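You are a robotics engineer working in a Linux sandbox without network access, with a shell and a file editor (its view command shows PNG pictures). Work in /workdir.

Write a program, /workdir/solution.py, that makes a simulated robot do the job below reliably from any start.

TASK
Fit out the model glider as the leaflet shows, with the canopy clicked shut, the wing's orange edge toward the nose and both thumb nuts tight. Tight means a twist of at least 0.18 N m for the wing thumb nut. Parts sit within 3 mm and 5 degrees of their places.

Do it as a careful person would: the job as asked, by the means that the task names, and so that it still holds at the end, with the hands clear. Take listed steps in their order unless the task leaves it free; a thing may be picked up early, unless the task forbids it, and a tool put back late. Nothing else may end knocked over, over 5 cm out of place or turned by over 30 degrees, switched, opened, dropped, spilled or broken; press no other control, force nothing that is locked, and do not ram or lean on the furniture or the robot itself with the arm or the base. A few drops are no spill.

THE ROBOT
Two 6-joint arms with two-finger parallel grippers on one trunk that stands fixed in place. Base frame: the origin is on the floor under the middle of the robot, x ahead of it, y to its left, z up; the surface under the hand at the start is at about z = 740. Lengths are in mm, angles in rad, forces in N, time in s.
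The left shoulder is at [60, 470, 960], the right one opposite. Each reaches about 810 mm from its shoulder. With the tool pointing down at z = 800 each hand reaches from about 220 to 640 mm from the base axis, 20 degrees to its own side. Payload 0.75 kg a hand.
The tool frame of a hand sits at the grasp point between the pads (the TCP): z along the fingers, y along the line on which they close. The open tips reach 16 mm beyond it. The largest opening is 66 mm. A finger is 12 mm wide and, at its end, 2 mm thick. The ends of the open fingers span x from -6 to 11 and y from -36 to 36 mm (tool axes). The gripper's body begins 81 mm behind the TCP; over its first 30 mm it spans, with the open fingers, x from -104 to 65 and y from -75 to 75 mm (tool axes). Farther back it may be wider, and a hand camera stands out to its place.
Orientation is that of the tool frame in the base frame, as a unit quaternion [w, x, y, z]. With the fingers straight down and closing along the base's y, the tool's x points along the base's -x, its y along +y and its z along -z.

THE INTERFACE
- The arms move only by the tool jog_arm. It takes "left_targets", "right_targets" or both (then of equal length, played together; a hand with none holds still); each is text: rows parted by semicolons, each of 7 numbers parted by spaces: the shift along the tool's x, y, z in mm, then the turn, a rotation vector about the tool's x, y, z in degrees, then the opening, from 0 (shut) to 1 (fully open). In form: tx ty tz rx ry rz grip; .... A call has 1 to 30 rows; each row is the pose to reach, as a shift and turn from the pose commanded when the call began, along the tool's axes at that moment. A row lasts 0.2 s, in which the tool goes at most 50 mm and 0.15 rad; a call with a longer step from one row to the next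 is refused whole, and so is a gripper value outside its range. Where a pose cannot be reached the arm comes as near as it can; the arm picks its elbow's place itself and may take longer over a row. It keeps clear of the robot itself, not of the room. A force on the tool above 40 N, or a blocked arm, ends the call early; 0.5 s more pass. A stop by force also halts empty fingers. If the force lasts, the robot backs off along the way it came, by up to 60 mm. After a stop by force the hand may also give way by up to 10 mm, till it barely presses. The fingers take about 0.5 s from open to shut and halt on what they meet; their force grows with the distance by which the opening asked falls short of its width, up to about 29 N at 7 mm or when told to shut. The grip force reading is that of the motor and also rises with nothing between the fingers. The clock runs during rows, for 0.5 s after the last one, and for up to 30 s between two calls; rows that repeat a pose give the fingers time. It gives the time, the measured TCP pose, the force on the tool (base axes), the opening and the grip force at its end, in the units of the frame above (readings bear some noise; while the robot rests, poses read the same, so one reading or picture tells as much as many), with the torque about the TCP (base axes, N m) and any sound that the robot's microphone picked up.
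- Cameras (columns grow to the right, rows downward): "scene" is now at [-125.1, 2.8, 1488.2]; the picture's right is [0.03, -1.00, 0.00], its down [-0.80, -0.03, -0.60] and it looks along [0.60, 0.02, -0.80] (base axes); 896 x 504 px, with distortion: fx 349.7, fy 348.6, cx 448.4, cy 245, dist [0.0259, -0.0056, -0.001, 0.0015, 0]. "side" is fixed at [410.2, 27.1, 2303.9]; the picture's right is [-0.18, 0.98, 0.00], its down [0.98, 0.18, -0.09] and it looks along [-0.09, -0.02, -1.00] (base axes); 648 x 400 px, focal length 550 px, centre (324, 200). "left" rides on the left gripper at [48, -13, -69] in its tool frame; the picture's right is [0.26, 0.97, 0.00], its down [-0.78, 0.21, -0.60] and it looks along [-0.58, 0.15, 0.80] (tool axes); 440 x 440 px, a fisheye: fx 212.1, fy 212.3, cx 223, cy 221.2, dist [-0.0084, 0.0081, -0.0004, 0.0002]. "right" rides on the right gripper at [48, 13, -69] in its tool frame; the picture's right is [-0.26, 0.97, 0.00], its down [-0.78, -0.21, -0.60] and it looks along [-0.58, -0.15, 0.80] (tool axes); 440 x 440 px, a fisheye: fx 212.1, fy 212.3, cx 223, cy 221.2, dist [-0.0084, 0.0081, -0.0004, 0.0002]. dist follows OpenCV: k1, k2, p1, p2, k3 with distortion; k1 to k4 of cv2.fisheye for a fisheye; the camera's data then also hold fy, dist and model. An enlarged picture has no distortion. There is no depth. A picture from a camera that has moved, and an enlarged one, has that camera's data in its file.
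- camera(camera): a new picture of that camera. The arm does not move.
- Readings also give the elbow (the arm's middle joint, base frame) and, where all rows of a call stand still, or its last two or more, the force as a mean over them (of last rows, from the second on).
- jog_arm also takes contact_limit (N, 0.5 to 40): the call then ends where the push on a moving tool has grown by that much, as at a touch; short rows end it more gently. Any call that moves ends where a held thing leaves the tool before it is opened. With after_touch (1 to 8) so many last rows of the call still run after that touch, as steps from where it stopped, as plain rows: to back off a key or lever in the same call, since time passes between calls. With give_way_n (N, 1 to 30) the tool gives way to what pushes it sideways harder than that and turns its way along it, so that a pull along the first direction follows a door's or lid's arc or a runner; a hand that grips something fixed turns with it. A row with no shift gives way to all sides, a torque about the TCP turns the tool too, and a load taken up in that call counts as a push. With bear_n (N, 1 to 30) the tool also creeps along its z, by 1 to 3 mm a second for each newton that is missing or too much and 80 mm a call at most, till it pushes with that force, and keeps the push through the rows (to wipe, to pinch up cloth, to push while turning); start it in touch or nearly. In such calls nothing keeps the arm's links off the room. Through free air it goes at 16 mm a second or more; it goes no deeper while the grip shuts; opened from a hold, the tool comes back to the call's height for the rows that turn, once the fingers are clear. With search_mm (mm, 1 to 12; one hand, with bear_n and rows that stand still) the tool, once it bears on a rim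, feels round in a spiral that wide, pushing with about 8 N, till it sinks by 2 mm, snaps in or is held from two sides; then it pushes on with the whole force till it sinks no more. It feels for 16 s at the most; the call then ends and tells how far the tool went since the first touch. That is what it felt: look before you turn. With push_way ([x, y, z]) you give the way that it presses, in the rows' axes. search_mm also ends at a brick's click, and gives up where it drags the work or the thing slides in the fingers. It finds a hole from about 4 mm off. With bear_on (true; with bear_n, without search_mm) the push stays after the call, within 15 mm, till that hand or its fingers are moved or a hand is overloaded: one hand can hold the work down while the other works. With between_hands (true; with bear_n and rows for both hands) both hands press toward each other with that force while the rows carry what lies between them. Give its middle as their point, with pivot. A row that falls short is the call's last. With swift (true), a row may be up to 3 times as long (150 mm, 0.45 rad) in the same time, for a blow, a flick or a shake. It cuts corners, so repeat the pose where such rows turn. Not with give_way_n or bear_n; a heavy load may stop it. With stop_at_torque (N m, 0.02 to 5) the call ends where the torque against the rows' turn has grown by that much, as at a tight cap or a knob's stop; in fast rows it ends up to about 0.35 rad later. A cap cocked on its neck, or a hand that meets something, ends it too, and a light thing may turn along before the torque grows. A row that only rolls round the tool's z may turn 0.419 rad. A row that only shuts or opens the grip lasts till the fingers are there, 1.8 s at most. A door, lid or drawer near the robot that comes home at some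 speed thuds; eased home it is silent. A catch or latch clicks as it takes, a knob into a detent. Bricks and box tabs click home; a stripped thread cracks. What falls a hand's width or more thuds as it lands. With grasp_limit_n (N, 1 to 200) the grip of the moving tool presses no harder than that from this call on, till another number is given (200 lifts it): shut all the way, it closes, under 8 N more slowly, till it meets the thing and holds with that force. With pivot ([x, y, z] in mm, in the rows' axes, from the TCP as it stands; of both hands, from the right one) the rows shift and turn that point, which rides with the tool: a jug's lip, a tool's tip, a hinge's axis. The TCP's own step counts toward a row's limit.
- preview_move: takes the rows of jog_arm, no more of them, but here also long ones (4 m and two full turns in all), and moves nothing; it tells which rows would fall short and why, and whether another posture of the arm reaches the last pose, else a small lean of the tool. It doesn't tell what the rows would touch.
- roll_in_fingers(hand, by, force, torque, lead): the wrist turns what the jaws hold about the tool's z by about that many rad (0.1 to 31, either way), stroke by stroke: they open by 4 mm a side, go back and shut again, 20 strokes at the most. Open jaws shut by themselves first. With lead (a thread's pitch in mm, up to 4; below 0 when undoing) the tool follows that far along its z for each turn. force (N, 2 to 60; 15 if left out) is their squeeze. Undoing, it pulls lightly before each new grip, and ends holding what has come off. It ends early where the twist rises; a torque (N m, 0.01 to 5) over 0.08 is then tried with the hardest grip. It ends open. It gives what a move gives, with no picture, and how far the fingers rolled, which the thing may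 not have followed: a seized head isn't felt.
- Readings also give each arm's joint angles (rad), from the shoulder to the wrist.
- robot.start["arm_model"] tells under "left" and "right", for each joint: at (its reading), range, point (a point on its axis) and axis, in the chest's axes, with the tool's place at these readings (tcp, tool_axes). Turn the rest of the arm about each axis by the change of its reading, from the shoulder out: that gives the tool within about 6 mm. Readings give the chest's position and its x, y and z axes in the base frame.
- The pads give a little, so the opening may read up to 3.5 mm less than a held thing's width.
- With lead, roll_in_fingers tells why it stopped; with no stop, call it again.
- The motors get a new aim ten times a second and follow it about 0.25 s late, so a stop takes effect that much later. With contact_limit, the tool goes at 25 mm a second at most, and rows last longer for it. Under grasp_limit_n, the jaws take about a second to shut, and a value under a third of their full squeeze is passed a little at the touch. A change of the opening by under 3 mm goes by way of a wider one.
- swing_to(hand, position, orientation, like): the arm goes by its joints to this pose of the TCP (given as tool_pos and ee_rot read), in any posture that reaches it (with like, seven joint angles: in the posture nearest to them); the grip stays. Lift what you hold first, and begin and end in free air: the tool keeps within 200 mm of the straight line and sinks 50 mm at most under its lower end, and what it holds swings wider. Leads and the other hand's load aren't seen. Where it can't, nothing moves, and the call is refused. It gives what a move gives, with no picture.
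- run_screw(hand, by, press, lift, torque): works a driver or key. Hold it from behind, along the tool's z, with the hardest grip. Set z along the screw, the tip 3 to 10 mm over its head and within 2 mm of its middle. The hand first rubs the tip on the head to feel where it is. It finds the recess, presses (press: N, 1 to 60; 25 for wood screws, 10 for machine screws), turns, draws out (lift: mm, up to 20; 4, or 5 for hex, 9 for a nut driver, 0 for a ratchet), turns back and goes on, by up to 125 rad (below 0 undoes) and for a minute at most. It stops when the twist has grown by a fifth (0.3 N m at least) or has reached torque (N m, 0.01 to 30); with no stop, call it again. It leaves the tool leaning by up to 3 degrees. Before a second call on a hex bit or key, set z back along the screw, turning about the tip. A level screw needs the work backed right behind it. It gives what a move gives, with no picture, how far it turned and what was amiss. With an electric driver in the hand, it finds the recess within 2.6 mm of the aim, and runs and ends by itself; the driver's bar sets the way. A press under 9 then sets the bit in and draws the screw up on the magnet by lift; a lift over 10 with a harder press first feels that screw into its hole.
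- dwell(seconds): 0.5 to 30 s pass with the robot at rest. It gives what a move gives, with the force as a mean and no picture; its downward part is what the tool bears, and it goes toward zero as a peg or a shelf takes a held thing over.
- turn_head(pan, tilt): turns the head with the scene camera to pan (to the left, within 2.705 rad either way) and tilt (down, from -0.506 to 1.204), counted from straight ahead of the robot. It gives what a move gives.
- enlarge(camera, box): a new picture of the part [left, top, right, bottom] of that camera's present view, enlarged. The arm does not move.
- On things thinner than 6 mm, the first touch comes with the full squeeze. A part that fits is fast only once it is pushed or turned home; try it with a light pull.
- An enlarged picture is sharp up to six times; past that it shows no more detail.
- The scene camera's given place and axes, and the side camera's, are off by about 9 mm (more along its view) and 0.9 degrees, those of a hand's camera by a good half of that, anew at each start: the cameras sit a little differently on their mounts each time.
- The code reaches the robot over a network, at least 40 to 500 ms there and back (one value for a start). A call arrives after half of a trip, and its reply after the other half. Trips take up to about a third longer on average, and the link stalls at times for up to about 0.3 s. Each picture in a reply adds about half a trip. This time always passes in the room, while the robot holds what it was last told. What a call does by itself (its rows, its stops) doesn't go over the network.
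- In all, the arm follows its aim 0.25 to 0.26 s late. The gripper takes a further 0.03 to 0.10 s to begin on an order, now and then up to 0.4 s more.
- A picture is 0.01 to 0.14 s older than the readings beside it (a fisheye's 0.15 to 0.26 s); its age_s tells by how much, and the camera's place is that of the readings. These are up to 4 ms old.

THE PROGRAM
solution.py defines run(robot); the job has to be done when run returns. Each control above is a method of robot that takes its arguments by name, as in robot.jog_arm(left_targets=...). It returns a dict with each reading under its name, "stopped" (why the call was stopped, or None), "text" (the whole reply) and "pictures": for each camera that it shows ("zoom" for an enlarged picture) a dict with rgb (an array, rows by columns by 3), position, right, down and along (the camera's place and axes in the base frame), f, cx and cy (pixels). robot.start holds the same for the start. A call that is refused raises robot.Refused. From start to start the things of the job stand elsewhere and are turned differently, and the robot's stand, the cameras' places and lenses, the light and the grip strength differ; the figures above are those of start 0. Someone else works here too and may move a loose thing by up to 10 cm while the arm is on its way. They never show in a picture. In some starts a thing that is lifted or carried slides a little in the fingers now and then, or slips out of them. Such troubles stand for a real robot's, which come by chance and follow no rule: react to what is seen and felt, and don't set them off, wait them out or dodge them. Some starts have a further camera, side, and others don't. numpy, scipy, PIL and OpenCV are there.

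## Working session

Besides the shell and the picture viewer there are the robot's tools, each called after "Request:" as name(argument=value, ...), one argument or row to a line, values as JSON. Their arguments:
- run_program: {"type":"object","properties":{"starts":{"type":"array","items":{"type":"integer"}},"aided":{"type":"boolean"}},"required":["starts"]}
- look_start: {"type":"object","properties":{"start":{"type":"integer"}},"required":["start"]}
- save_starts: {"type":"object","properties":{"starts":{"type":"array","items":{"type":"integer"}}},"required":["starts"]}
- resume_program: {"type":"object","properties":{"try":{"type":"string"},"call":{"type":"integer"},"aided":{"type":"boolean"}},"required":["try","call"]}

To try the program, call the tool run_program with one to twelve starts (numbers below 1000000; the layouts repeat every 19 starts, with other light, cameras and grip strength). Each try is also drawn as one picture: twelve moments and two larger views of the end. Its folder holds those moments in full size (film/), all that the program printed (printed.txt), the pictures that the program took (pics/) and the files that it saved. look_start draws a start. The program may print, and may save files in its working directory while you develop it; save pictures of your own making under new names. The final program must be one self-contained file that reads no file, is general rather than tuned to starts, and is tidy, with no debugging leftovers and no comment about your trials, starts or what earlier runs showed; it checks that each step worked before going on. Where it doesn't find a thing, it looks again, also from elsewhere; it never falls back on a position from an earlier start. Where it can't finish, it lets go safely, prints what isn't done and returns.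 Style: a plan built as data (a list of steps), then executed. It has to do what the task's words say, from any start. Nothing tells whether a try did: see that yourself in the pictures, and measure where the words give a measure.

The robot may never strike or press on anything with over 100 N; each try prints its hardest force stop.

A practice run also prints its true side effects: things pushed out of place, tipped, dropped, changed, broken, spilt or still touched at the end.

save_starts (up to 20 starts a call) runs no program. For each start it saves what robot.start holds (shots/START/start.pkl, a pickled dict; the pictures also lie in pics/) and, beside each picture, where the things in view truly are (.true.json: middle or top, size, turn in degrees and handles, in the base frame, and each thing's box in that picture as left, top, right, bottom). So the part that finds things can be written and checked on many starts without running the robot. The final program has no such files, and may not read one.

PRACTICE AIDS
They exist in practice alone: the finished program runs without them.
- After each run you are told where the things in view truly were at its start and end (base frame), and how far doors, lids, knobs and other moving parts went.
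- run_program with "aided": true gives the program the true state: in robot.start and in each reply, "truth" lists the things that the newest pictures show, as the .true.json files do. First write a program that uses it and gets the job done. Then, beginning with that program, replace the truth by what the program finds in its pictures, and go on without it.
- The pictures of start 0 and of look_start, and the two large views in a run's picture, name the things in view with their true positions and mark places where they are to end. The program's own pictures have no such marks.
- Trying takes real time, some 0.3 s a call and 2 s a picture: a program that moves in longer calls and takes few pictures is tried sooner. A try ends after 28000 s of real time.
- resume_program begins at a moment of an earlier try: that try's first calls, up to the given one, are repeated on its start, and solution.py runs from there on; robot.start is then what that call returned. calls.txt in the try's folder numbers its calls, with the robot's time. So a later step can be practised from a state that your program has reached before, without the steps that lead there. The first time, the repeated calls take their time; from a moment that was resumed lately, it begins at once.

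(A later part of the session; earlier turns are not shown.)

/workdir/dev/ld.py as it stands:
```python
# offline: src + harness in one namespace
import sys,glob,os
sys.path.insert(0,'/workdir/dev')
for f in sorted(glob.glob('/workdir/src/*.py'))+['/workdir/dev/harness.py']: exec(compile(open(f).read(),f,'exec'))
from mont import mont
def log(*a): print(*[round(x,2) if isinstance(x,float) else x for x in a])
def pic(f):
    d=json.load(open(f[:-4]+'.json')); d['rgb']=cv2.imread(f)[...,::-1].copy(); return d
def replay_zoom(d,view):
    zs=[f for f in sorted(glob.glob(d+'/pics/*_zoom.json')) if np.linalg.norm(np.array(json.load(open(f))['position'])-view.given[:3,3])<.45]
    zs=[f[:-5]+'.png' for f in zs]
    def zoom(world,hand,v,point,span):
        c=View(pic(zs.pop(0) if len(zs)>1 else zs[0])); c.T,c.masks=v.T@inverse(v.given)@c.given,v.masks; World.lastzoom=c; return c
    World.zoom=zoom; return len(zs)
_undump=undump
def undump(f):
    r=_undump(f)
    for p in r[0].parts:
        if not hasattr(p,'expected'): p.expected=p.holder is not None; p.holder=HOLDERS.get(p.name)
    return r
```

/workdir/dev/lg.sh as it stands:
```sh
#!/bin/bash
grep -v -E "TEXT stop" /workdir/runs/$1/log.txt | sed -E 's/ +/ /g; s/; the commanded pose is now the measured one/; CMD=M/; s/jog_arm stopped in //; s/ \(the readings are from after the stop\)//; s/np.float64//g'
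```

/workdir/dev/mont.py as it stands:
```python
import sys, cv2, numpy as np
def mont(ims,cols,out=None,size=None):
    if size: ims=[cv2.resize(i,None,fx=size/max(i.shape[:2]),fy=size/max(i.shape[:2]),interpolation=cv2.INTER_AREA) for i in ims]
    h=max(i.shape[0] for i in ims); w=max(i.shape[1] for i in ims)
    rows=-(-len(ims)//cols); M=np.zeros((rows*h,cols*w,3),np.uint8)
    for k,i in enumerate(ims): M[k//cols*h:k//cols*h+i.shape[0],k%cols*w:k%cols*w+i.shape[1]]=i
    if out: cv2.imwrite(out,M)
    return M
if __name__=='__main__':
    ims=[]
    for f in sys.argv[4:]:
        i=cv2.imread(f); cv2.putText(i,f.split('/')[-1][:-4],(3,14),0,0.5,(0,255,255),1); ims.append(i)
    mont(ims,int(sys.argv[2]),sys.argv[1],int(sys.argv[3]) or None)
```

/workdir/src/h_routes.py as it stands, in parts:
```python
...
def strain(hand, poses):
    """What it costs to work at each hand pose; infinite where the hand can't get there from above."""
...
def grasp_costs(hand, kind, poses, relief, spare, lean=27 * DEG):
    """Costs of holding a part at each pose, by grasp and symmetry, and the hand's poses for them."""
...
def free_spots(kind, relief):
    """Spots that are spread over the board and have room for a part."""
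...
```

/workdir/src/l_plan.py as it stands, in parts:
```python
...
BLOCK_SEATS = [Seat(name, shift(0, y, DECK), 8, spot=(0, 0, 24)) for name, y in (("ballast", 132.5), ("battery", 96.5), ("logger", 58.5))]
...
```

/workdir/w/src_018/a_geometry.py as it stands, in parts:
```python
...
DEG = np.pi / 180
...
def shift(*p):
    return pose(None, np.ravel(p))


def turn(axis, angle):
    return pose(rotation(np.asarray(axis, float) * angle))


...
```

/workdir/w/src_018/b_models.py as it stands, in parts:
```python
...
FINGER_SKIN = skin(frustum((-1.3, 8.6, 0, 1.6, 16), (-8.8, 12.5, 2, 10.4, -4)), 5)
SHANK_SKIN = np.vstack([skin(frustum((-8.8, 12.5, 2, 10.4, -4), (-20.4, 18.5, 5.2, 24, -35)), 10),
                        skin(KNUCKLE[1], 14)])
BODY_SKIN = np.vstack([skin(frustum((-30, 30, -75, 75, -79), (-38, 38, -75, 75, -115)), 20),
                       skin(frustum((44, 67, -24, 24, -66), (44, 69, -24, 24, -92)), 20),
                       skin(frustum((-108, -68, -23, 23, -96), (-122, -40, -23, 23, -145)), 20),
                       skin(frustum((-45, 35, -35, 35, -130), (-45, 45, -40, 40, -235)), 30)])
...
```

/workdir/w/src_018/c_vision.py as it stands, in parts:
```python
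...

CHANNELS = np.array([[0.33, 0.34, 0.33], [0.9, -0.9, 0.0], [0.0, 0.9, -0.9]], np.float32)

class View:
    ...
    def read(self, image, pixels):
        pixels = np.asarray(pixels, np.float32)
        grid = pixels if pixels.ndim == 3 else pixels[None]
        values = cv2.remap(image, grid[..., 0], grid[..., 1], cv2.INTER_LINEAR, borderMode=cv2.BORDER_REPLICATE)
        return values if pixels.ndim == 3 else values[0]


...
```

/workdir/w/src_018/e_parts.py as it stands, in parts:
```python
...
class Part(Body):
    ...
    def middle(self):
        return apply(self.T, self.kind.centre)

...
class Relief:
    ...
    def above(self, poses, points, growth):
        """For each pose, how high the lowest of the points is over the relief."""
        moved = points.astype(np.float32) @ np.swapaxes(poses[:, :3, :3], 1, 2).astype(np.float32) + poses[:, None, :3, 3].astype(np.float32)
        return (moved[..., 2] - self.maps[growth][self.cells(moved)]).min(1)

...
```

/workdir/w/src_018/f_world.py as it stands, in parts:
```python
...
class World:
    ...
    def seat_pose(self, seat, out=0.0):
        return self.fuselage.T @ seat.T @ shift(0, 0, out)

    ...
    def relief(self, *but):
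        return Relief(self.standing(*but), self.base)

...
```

```bash
cd /workdir; dev/lg.sh 019_start81 | awk '/===== put the ballast/,/===== click/' | cut -c1-190 | grep -v "^\[[0-9 ]*\] see " | head -150
```

```text
[25 49] ===== put the ballast in its pocket
[25 49] plan_route ballast 0.74 left z [.05 -.25 -.97] w 24 stage None
[29 61] confirm ballast True [-22.7 428 11.9] up[.00 .00 1.00] 0.75
[31 66] creep l [1.4 -0.3 -0.7 0 0.5 0.1] [-6.4 0.9 2.4]
[34 70] creep l [1.6 0.8 1.1 0.1 -0.3 0.5] [2.2 -0.2 3.1]
[35 72] creep l [-0.2 -0.8 -0.3 -0.4 0.3 0.2] [-2.9 -0.3 3]
[36 73] grip 0.0 23.2 [-23.6 427.3 12.5]
[37 75] pick_up ballast True gap 23.2 [-0.7 0.2 -7.3]
[38 78] STOPPED row 9 (left hand): the held thing left the tool; CMD=M
[38 78] TROUBLE Trouble('the left hand was stopped on its way')
[40 81] grip 12.0 12.2 [-9.4 394.3 102.8]
[43 85] grip 66.0 66.1 [-147.3 -420.6 292.9]
[50 98] recognise ballast [-10.7 553.4 -12] 0.7 [-18.8 552.7 1.1] up[1.00 .00 .00]
[50 98] plan_route ballast 3.35 left z [.19 -.68 -.71] w 24 stage None
[53 104] confirm ballast True [-17.4 552.5 1.4] up[1.00 .00 -.00] 0.69
[55 109] creep l [0.4 0 -1.1 -0.1 0.4 0] [-4.2 -1.3 2.9]
[58 114] grip 0.0 23.6 [-16.8 553.3 3]
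[59 115] pick_up ballast True gap 23.6 [7.7 2.4 -7.4]
[62 122] look [-1.6 -2.5 32.5] rot [-0.7 1.5 -0.1] F [1.3 -2 3.2]
[64 127] creep l [0.8 0.3 0.5 -0.2 -0.2 0.1] [-2.3 2.8 2.9]
[66 127] look [2.4 -0.1 12.5] rot [-0.3 -0.1 0] F [-2.3 2.8 2.9]
[67 131] creep l [-1.8 -0.4 -1.5 -0.4 0.8 -0.4] [-4.5 5 0.5]
[68 132] creep l [0.1 0.1 -0.2 -0.5 0.2 0] [-3.4 4.6 1.6]
[68 132] line_up [0 0 9.8] rot [-0.5 0.2 0] F [-3.4 4.6 1.6]
[69 134] creep l [0.6 -1.2 2.4 -0.4 0.1 -0.4] [-4.9 5.8 4.1]
[70 136] push l 4.0 [11.3 131 94] [-4.7 5.2 6]
[70 136] try_mouth [1.6 -2 5.5] rot [-0.5 -0.2 -0.5] F [-4.7 5.2 6]
[72 136] look [3.1 -2.2 6.1] rot [-0.6 -0.1 -0.5] F [-4.7 5.2 6]
[73 146] STOPPED row 3 (left hand): it sank and bears again, or is held from two sides; CMD=M
[73 146] TEXT the left tool went since the first touch: [-5.7, 2.1, -6.0]
[73 146] feel_for_mouth [-3.7 0.1 -0.7] rot [-0.7 -0.8 -0.1] F [-0.6 0.7 6.7]
[75 146] look [0 -0.5 0.3] rot [-0.8 -0.8 -0.6] F [-0.6 0.7 6.7]
[76 150] push l 2.0 [6 133.3 88.1] [0.4 -1.7 1.3]
[78 150] look [0.3 -0.5 0.6] rot [-0.9 -1 -0.6] F [0.4 -1.7 1.3]
[79 153] push_home [-1.6 0.1 -0.7] rot [-0.8 -1 -0.7] F [-1.5 3.5 -0.7]
[80 154] grip 47.2 47.1 [4.9 133 86.7]
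[82 157] grip 66.0 66.1 [4.2 133.4 129]
[84 157] measure_seating ballast sup 0.54 out -1.8 beside 0.2 turned 0.4
[84 157] ===== put the battery in its pocket
[84 157] plan_route battery 1.99 left z [.24 -.60 -.76] w 26 stage None
[88 170] confirm battery True [99.2 445.2 8.7] up[.22 .24 .94] 0.79
[90 174] creep l [-0.2 -0.4 -1.5 0 0.1 0.1] [-5.7 -0.7 1.8]
[93 179] creep l [-2.9 -1.3 -2.1 0.2 0.5 -0.5] [-11.6 -1.9 3]
[94 180] creep l [-0.5 -0.7 -0.2 -0.3 -0.1 -0.2] [-6 -1.1 3.8]
[95 182] grip 0.0 25.1 [99.5 446.4 9.6]
[96 183] pick_up battery True gap 25.1 [10.4 -0.2 -6.8]
[99 188] look [0.9 -1.6 32.5] rot [-2.6 0.7 0.5] F [2.2 -1.4 2.6]
[101 194] creep l [1.3 -1.2 1.2 -0.9 0.4 0] [-14.2 10 -0.8]
[103 194] look [2.5 -2 13.5] rot [-0.3 0.1 0.1] F [-14.2 10 -0.8]
[104 197] creep l [2.6 -1.7 4.2 -0.6 -0.1 -0.1] [-5 3 0.2]
[105 199] creep l [1.6 -1.1 -0.5 -0.2 0.5 -0.1] [-3.2 2.5 1.9]
[106 200] creep l [0.5 -0.3 -0.9 0 0.8 -0.1] [-6 4.8 -0.2]
[106 200] line_up [0.3 -0.3 9.1] rot [0 0.8 -0.1] F [-6 4.8 -0.2]
[107 202] creep l [1 -0.8 4 -0.1 0.7 0.1] [-1.1 0.8 4.1]
[108 204] push l 4.0 [9.4 93.2 96.5] [4 -2.2 9.2]
[108 204] try_mouth [1 -1.3 6.9] rot [-0.2 0.7 0.2] F [4 -2.2 9.2]
[110 204] look [1.5 -2.2 7.2] rot [0.1 0.4 0.2] F [4 -2.2 9.2]
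[111 212] STOPPED row 3 (left hand): it sank and bears again, or is held from two sides; CMD=M
[111 212] TEXT the left tool went since the first touch: [-0.1, 0.4, -7.3]
[111 212] feel_for_mouth [0.6 -0.7 -0.4] rot [-0.5 0.2 1] F [-0.3 0.8 7.1]
[113 212] look [-0.2 -0.6 0.3] rot [-0.5 0.5 1.5] F [-0.3 0.8 7.1]
[114 216] push l 2.0 [8.9 94.2 89.4] [1.4 -1.3 1.2]
[116 216] look [-0.1 -0.1 0.1] rot [0 0.1 1.3] F [1.4 -1.3 1.2]
[117 219] push_home [-1 0.9 -0.2] rot [-0.1 0.2 1.2] F [-8.8 6.6 -3.2]
[118 221] grip 49.1 49.0 [8.5 95.2 89.1]
[120 225] grip 66.0 65.7 [6.1 96.3 128]
[122 225] measure_seating battery sup 0.63 out 0.3 beside 0.2 turned 1.1
[122 225] ===== put the logger in its pocket
[122 225] plan_route logger 31.55 left z [-.00 -.00 -1.00] w 26 stage None
[125 231] confirm logger True [-83.6 353.7 12] up[.00 .00 1.00] 0.73
[129 239] creep l [-0.9 0.6 -0.8 0.2 0.3 -0.1] [-5.8 3 2.5]
[130 241] grip 0.0 25.1 [-83.2 354.7 12.5]
[131 243] pick_up logger True gap 25.1 [-0.7 0.1 -6.5]
[138 252] creep l [2 -1 1.8 -0.2 -0.3 -0.4] [-1.4 0.6 3.1]
[139 253] creep l [1.7 -0.7 1.3 -0.1 -0.2 -0.2] [1.9 -2 2.9]
[140 255] creep l [-0.7 0.2 0.7 0.2 0.5 0.1] [-6.5 4.7 3.2]
[142 258] grip 49.1 49.0 [-50.9 220.2 12.7]
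[144 262] grip 66.0 65.7 [-51.1 220.5 56.2]
[144 262] set_down left
[144 262] plan_route logger 31.55 left z [.00 .00 -1.00] w 26 stage None
[147 266] confirm logger True [-50.3 219.4 12] up[.00 -.00 1.00] 0.73
[149 272] creep l [0.4 -0.5 0.5 -0.2 0.1 0.1] [-2.4 0.5 2.8]
[152 276] grip 0.0 25.1 [-51.7 221.6 12.9]
[153 278] pick_up logger True gap 25.1 [-0.6 0.7 -6]
[160 286] creep l [-1 1.8 -1.4 0.1 0.2 0] [-6.6 6.5 1.8]
[161 288] creep l [1.4 -1.4 0.8 -0.4 0.1 0.1] [-8.7 5.9 1.7]
[162 290] creep l [2.5 -1.4 1.1 -0.3 -0.2 -0.1] [-4.4 2.3 4.1]
[164 293] grip 49.1 49.0 [-47.9 219.2 13.4]
[166 298] grip 66.0 65.7 [-47.2 219.5 55.3]
[166 298] set_down left
[166 298] plan_route logger 31.54 left z [.00 .00 -1.00] w 26 stage None
[169 301] confirm logger True [-45.7 217.4 11.9] up[-.00 -.00 1.00] 0.82
[173 309] creep l [3.2 -1.5 1.7 0.1 -0.3 0.2] [1.1 -0.6 3.6]
[174 310] creep l [0.5 -1 0.5 0 0.2 -0.2] [0.6 -0.7 2.3]
[175 312] grip 0.0 25.1 [-46 216.9 13.1]
[176 314] pick_up logger True gap 25.1 [-0.3 -1.2 -6.4]
[183 322] creep l [-0.3 -0.5 0.3 0 0 0] [0.9 -1.9 3.9]
[184 324] creep l [-1 0.2 1.1 0.2 0.3 0] [-7.6 5.5 5]
[186 327] grip 49.1 49.0 [-50.8 218.6 13.6]
[188 331] grip 66.0 65.7 [-50.8 217.4 56.7]
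[188 331] set_down left
[188 331] plan_route logger 31.54 left z [.00 .00 -1.00] w 26 stage None
[191 334] confirm logger True [-50.2 218.9 12] up[.00 -.00 1.00] 0.75
[193 340] creep l [-0.7 0.1 -1.9 -0.5 0.7 0] [-4.5 2.7 2.3]
[196 344] creep l [-0.5 1.4 0.1 0.7 0 0] [-6.5 6.8 2.8]
[197 346] creep l [0.7 -1 -0.8 0.1 -0.2 -0.1] [-1.7 1.1 1.3]
[198 347] creep l [-0.4 0.6 -1.1 0.6 0 -0.2] [-3.2 2.9 1]
[199 348] grip 0.0 25.1 [-51.4 219.6 12]
[200 350] pick_up logger True gap 25.1 [-0.2 -0.2 -5.9]
[207 360] creep l [0.1 -0.9 -0.8 -0.4 0.5 0.4] [-7 4.8 1.1]
[208 362] creep l [-0.1 0.6 -0.7 -0.1 0.5 0.1] [-4 2.7 2]
[209 363] creep l [1.7 -0.9 1.3 -0.5 0 0.1] [-0.4 0.2 2.4]
[211 366] grip 49.1 49.0 [-48.4 219.1 12.4]
[213 370] grip 66.0 65.7 [-48.6 218.7 55.9]
[213 370] set_down left
[213 370] plan_route logger 31.53 left z [.00 .00 -1.00] w 26 stage None
[216 374] confirm logger True [-47.1 218.1 12] up[.00 -.00 1.00] 0.83
[220 382] creep l [0.4 0.6 0.8 0 0.2 0.2] [3.1 -2.1 2.1]
[221 384] creep l [-0.3 0.2 0.4 -0.1 0.4 -0.1] [0 -1 4.2]
[222 385] grip 0.0 25.1 [-47.9 217.7 12.8]
[223 387] pick_up logger True gap 25.1 [-1 -1.3 -5.1]
[230 396] creep l [-1.1 1 -0.4 0.3 0.2 0.2] [-7.4 4.9 1.7]
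[231 398] creep l [0.8 -0.6 1.1 -0.1 -0.3 -0.1] [-6.7 4.3 3.3]
[233 400] grip 49.1 49.0 [-48.5 218.5 13.4]
[235 405] grip 66.0 65.7 [-48.5 218 57.6]
[235 405] set_down left
[235 405] plan_route logger 31.53 left z [.00 .00 -1.00] w 26 stage None
[238 408] confirm logger True [-47.2 218.3 11.9] up[-.00 -.00 1.00] 0.83
[242 416] creep l [0.1 1 -0.1 0.3 0 -0.2] [-8.6 7.1 2.2]
[243 418] creep l [0 0.7 -0.1 0.3 -0.1 0] [-4.6 4.3 1.5]
[244 419] grip 0.0 25.1 [-47.4 218.7 12.7]
[245 421] pick_up logger True gap 25.1 [-1.4 -0.1 -4.9]
[252 430] creep l [-1.5 1.3 -1.1 0.3 0.4 0.1] [-6.5 4.8 1.5]
[253 431] creep l [0.8 -0.4 0.5 0.1 0.2 -0.1] [-5.8 3.8 1.6]
[254 433] creep l [1.6 -0.7 0.9 0 0 -0.2] [-4.8 3.6 3.7]
[256 436] grip 49.1 49.0 [-47.4 219 13]
[258 440] grip 66.0 65.7 [-48.1 219.1 56.1]
[258 440] set_down left
[258 440] plan_route logger 31.53 left z [.00 .00 -1.00] w 26 stage None
[261 444] confirm logger True [-47.6 218.3 12.1] up[.00 -.00 1.00] 0.83
[265 452] creep l [0.3 1 0 0.1 -0.2 0] [-1.8 1.2 3.2]
[266 454] creep l [-0.1 0.7 -0.5 0.1 -0.1 0.2] [-4.4 3.9 1]
[267 456] grip 0.0 25.1 [-47.9 218.6 12.5]
[268 458] pick_up logger True gap 25.1 [0 0.4 -4.8]
[275 466] creep l [1 -1.1 1.3 -0.4 -0.4 -0.1] [2.1 -0.4 2.9]
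[276 468] creep l [-2.1 1 -2.1 0.2 0.4 -0.3] [-3.2 1.4 1.7]
[277 469] creep l [-0.1 -0.2 0.9 -0.1 0 -0.2] [-3.4 2.7 4.6]
[279 472] grip 49.1 49.0 [-50.6 219.8 13]
[281 477] grip 66.0 65.7 [-51.2 220 55.2]
[281 477] set_down left
```

```bash
cd /workdir; dev/lg.sh 019_start81 | awk '/===== put the logger/,/===== click/' | cut -c1-190 | grep -E "plan_route|TROUBLE|measure|line_up" | tail -8; cat > w/v2.py <<'E'
exec(open('/workdir/dev/ld.py').read())
w,_=undump('runs/019_start81/ck/step0122.pkl'); p=[p for p in w.parts if p.name=='logger'][0]; seat=BLOCK_SEATS[2]
rel=w.relief(p); goals=w.seat_pose(seat)[None]; k=p.kind
for h in w.hands.values():
    c,H=grasp_costs(h,k,goals,rel,6)
    for g,s in zip(*np.nonzero(np.isfinite(c[0]))): print(h.side,g,s,c[0,g,s].round(2),H[0,g,s][:3,2].round(2),H[0,g,s][:3,1].round(2),k.grasps[g].width)
print([(q.name,q.middle().round(1)) for q in w.parts if q.T is not None])
print(free_spots(k,rel))
h=w.hands['left']
for lean in np.arange(0,50,7.5):
  for yaw in (90,270):
    T=goals[0]@shift(0,0,12)@turn(X,-lean*DEG)@turn(Z,yaw*DEG)@turn(Y,np.pi)@shift(0,0,-1)
    print(lean,yaw,T[:3,2].round(2),strain(h,T[None]),[rel.above(T[None],np.vstack([(P+(0,g/2,0))*(1,s,1) for g in (26,32) for s in(-1,1)]),gr)[0]-m for P,gr,m in((FINGER_SKIN,0,0),(SHANK_SKIN,1,1))]+[rel.above(T[None],BODY_SKIN,2)[0]-4])
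E
python3 w/v2.py | sed 's/np.float32//g'
```

```text
[302 511] plan_route logger 31.52 left z [.00 .00 -1.00] w 26 stage None
[326 547] plan_route logger 31.52 left z [.00 .00 -1.00] w 26 stage None
[348 583] plan_route logger 31.52 left z [.00 .00 -1.00] w 26 stage None
[368 615] plan_route logger 31.52 left z [.00 .00 -1.00] w 26 stage None
[390 648] TROUBLE Trouble("can't get hold of the logger")
[398 661] plan_route logger 3.09 left z [.15 .35 -.92] w 26 stage None
[422 706] line_up [0.2 0 9] rot [1.4 -1 0.4] F [5.7 -4.9 0.9]
[435 723] measure_seating logger sup 0.64 out -0.2 beside 0.5 turned 0.8
right 11 3 2.49 [-0.    0.71 -0.71] [-1. -0.  0.] 26
right 12 3 1.71 [-0.    0.71 -0.71] [ 1.  0. -0.] 26
right 13 3 2.16 [-0.    0.61 -0.79] [-1. -0.  0.] 26
right 14 3 1.55 [-0.    0.61 -0.79] [ 1.  0. -0.] 26
right 15 3 2.39 [-0.    0.5  -0.87] [-1. -0.  0.] 26
right 16 3 1.81 [-0.    0.5  -0.87] [ 1.  0. -0.] 26
[('ballast', array([ 10.3, 131. ,  87. ])), ('battery', array([10.4, 95. , 87. ])), ('logger', array([-83.3, 354.2,  12. ])), ('canopy', array([ -5.4, 320. ,  16. ])), ('nose', array([ 90. , 347.3,  34. ])), ('tailplane', array([  40.7, -271. ,   14. ])), ('fin', array([  75. , -373.9,   37.5])), ('wing', array([-100.1,   -0.1,   14.5])), ('nut', array([ 127. , -144.9,    7.5])), ('nut', array([ -57.9, -458.4,   -4.4])), ('sensor', array([-132.8, -242.9,   19.8])), ('sensor', array([ 163. , -328.3,    6. ]))]
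[array([-50., 220.]), array([ -70., -240.]), array([ 90., 140.]), array([-90., 400.]), array([  10., -400.]), array([ 70., 260.]), array([-90., 300.]), array([ 70., 200.]), array([-90., 240.]), array([ -10., -360.]), array([-90., 340.]), array([ 90., 180.])]
0.0 90 [-0.  0. -1.] [inf] [(4.199814), (23.1996), (65.99969)]
0.0 270 [-0.  0. -1.] [inf] [(4.1997986), (23.19963), (65.999115)]
7.5 90 [ 0.   -0.13 -0.99] [inf] [(3.5603104), (12.515755), (73.57418)]
7.5 270 [ 0.   -0.13 -0.99] [inf] [(3.547264), (21.866844), (57.022285)]
15.0 90 [ 0.   -0.26 -0.97] [inf] [(2.9316788), (3.10878), (67.06574)]
15.0 270 [ 0.   -0.26 -0.97] [inf] [(2.9057999), (11.112854), (46.796326)]
22.5 90 [ 0.   -0.38 -0.92] [inf] [(1.7321625), (0.73192596), (58.909515)]
22.5 270 [ 0.   -0.38 -0.92] [inf] [(2.2864609), (2.0713577), (35.49597)]
30.0 90 [ 0.   -0.5  -0.87] [0.77] [(-0.8795471), (-1.8797836), (49.47165)]
30.0 270 [ 0.   -0.5  -0.87] [1.32] [(1.6998596), (-0.12984467), (23.31466)]
37.5 90 [ 0.   -0.61 -0.79] [0.65] [(-3.6816711), (-4.6819153), (38.913742)]
37.5 270 [ 0.   -0.61 -0.79] [1.3] [(-1.5510559), (-2.5512924), (17.460388)]
45.0 90 [ 0.   -0.71 -0.71] [0.81] [(-8.393898), (-7.626274), (27.416382)]
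45.0 270 [ 0.   -0.71 -0.71] [1.67] [(-4.1511917), (-5.151428), (5.28434)]
```

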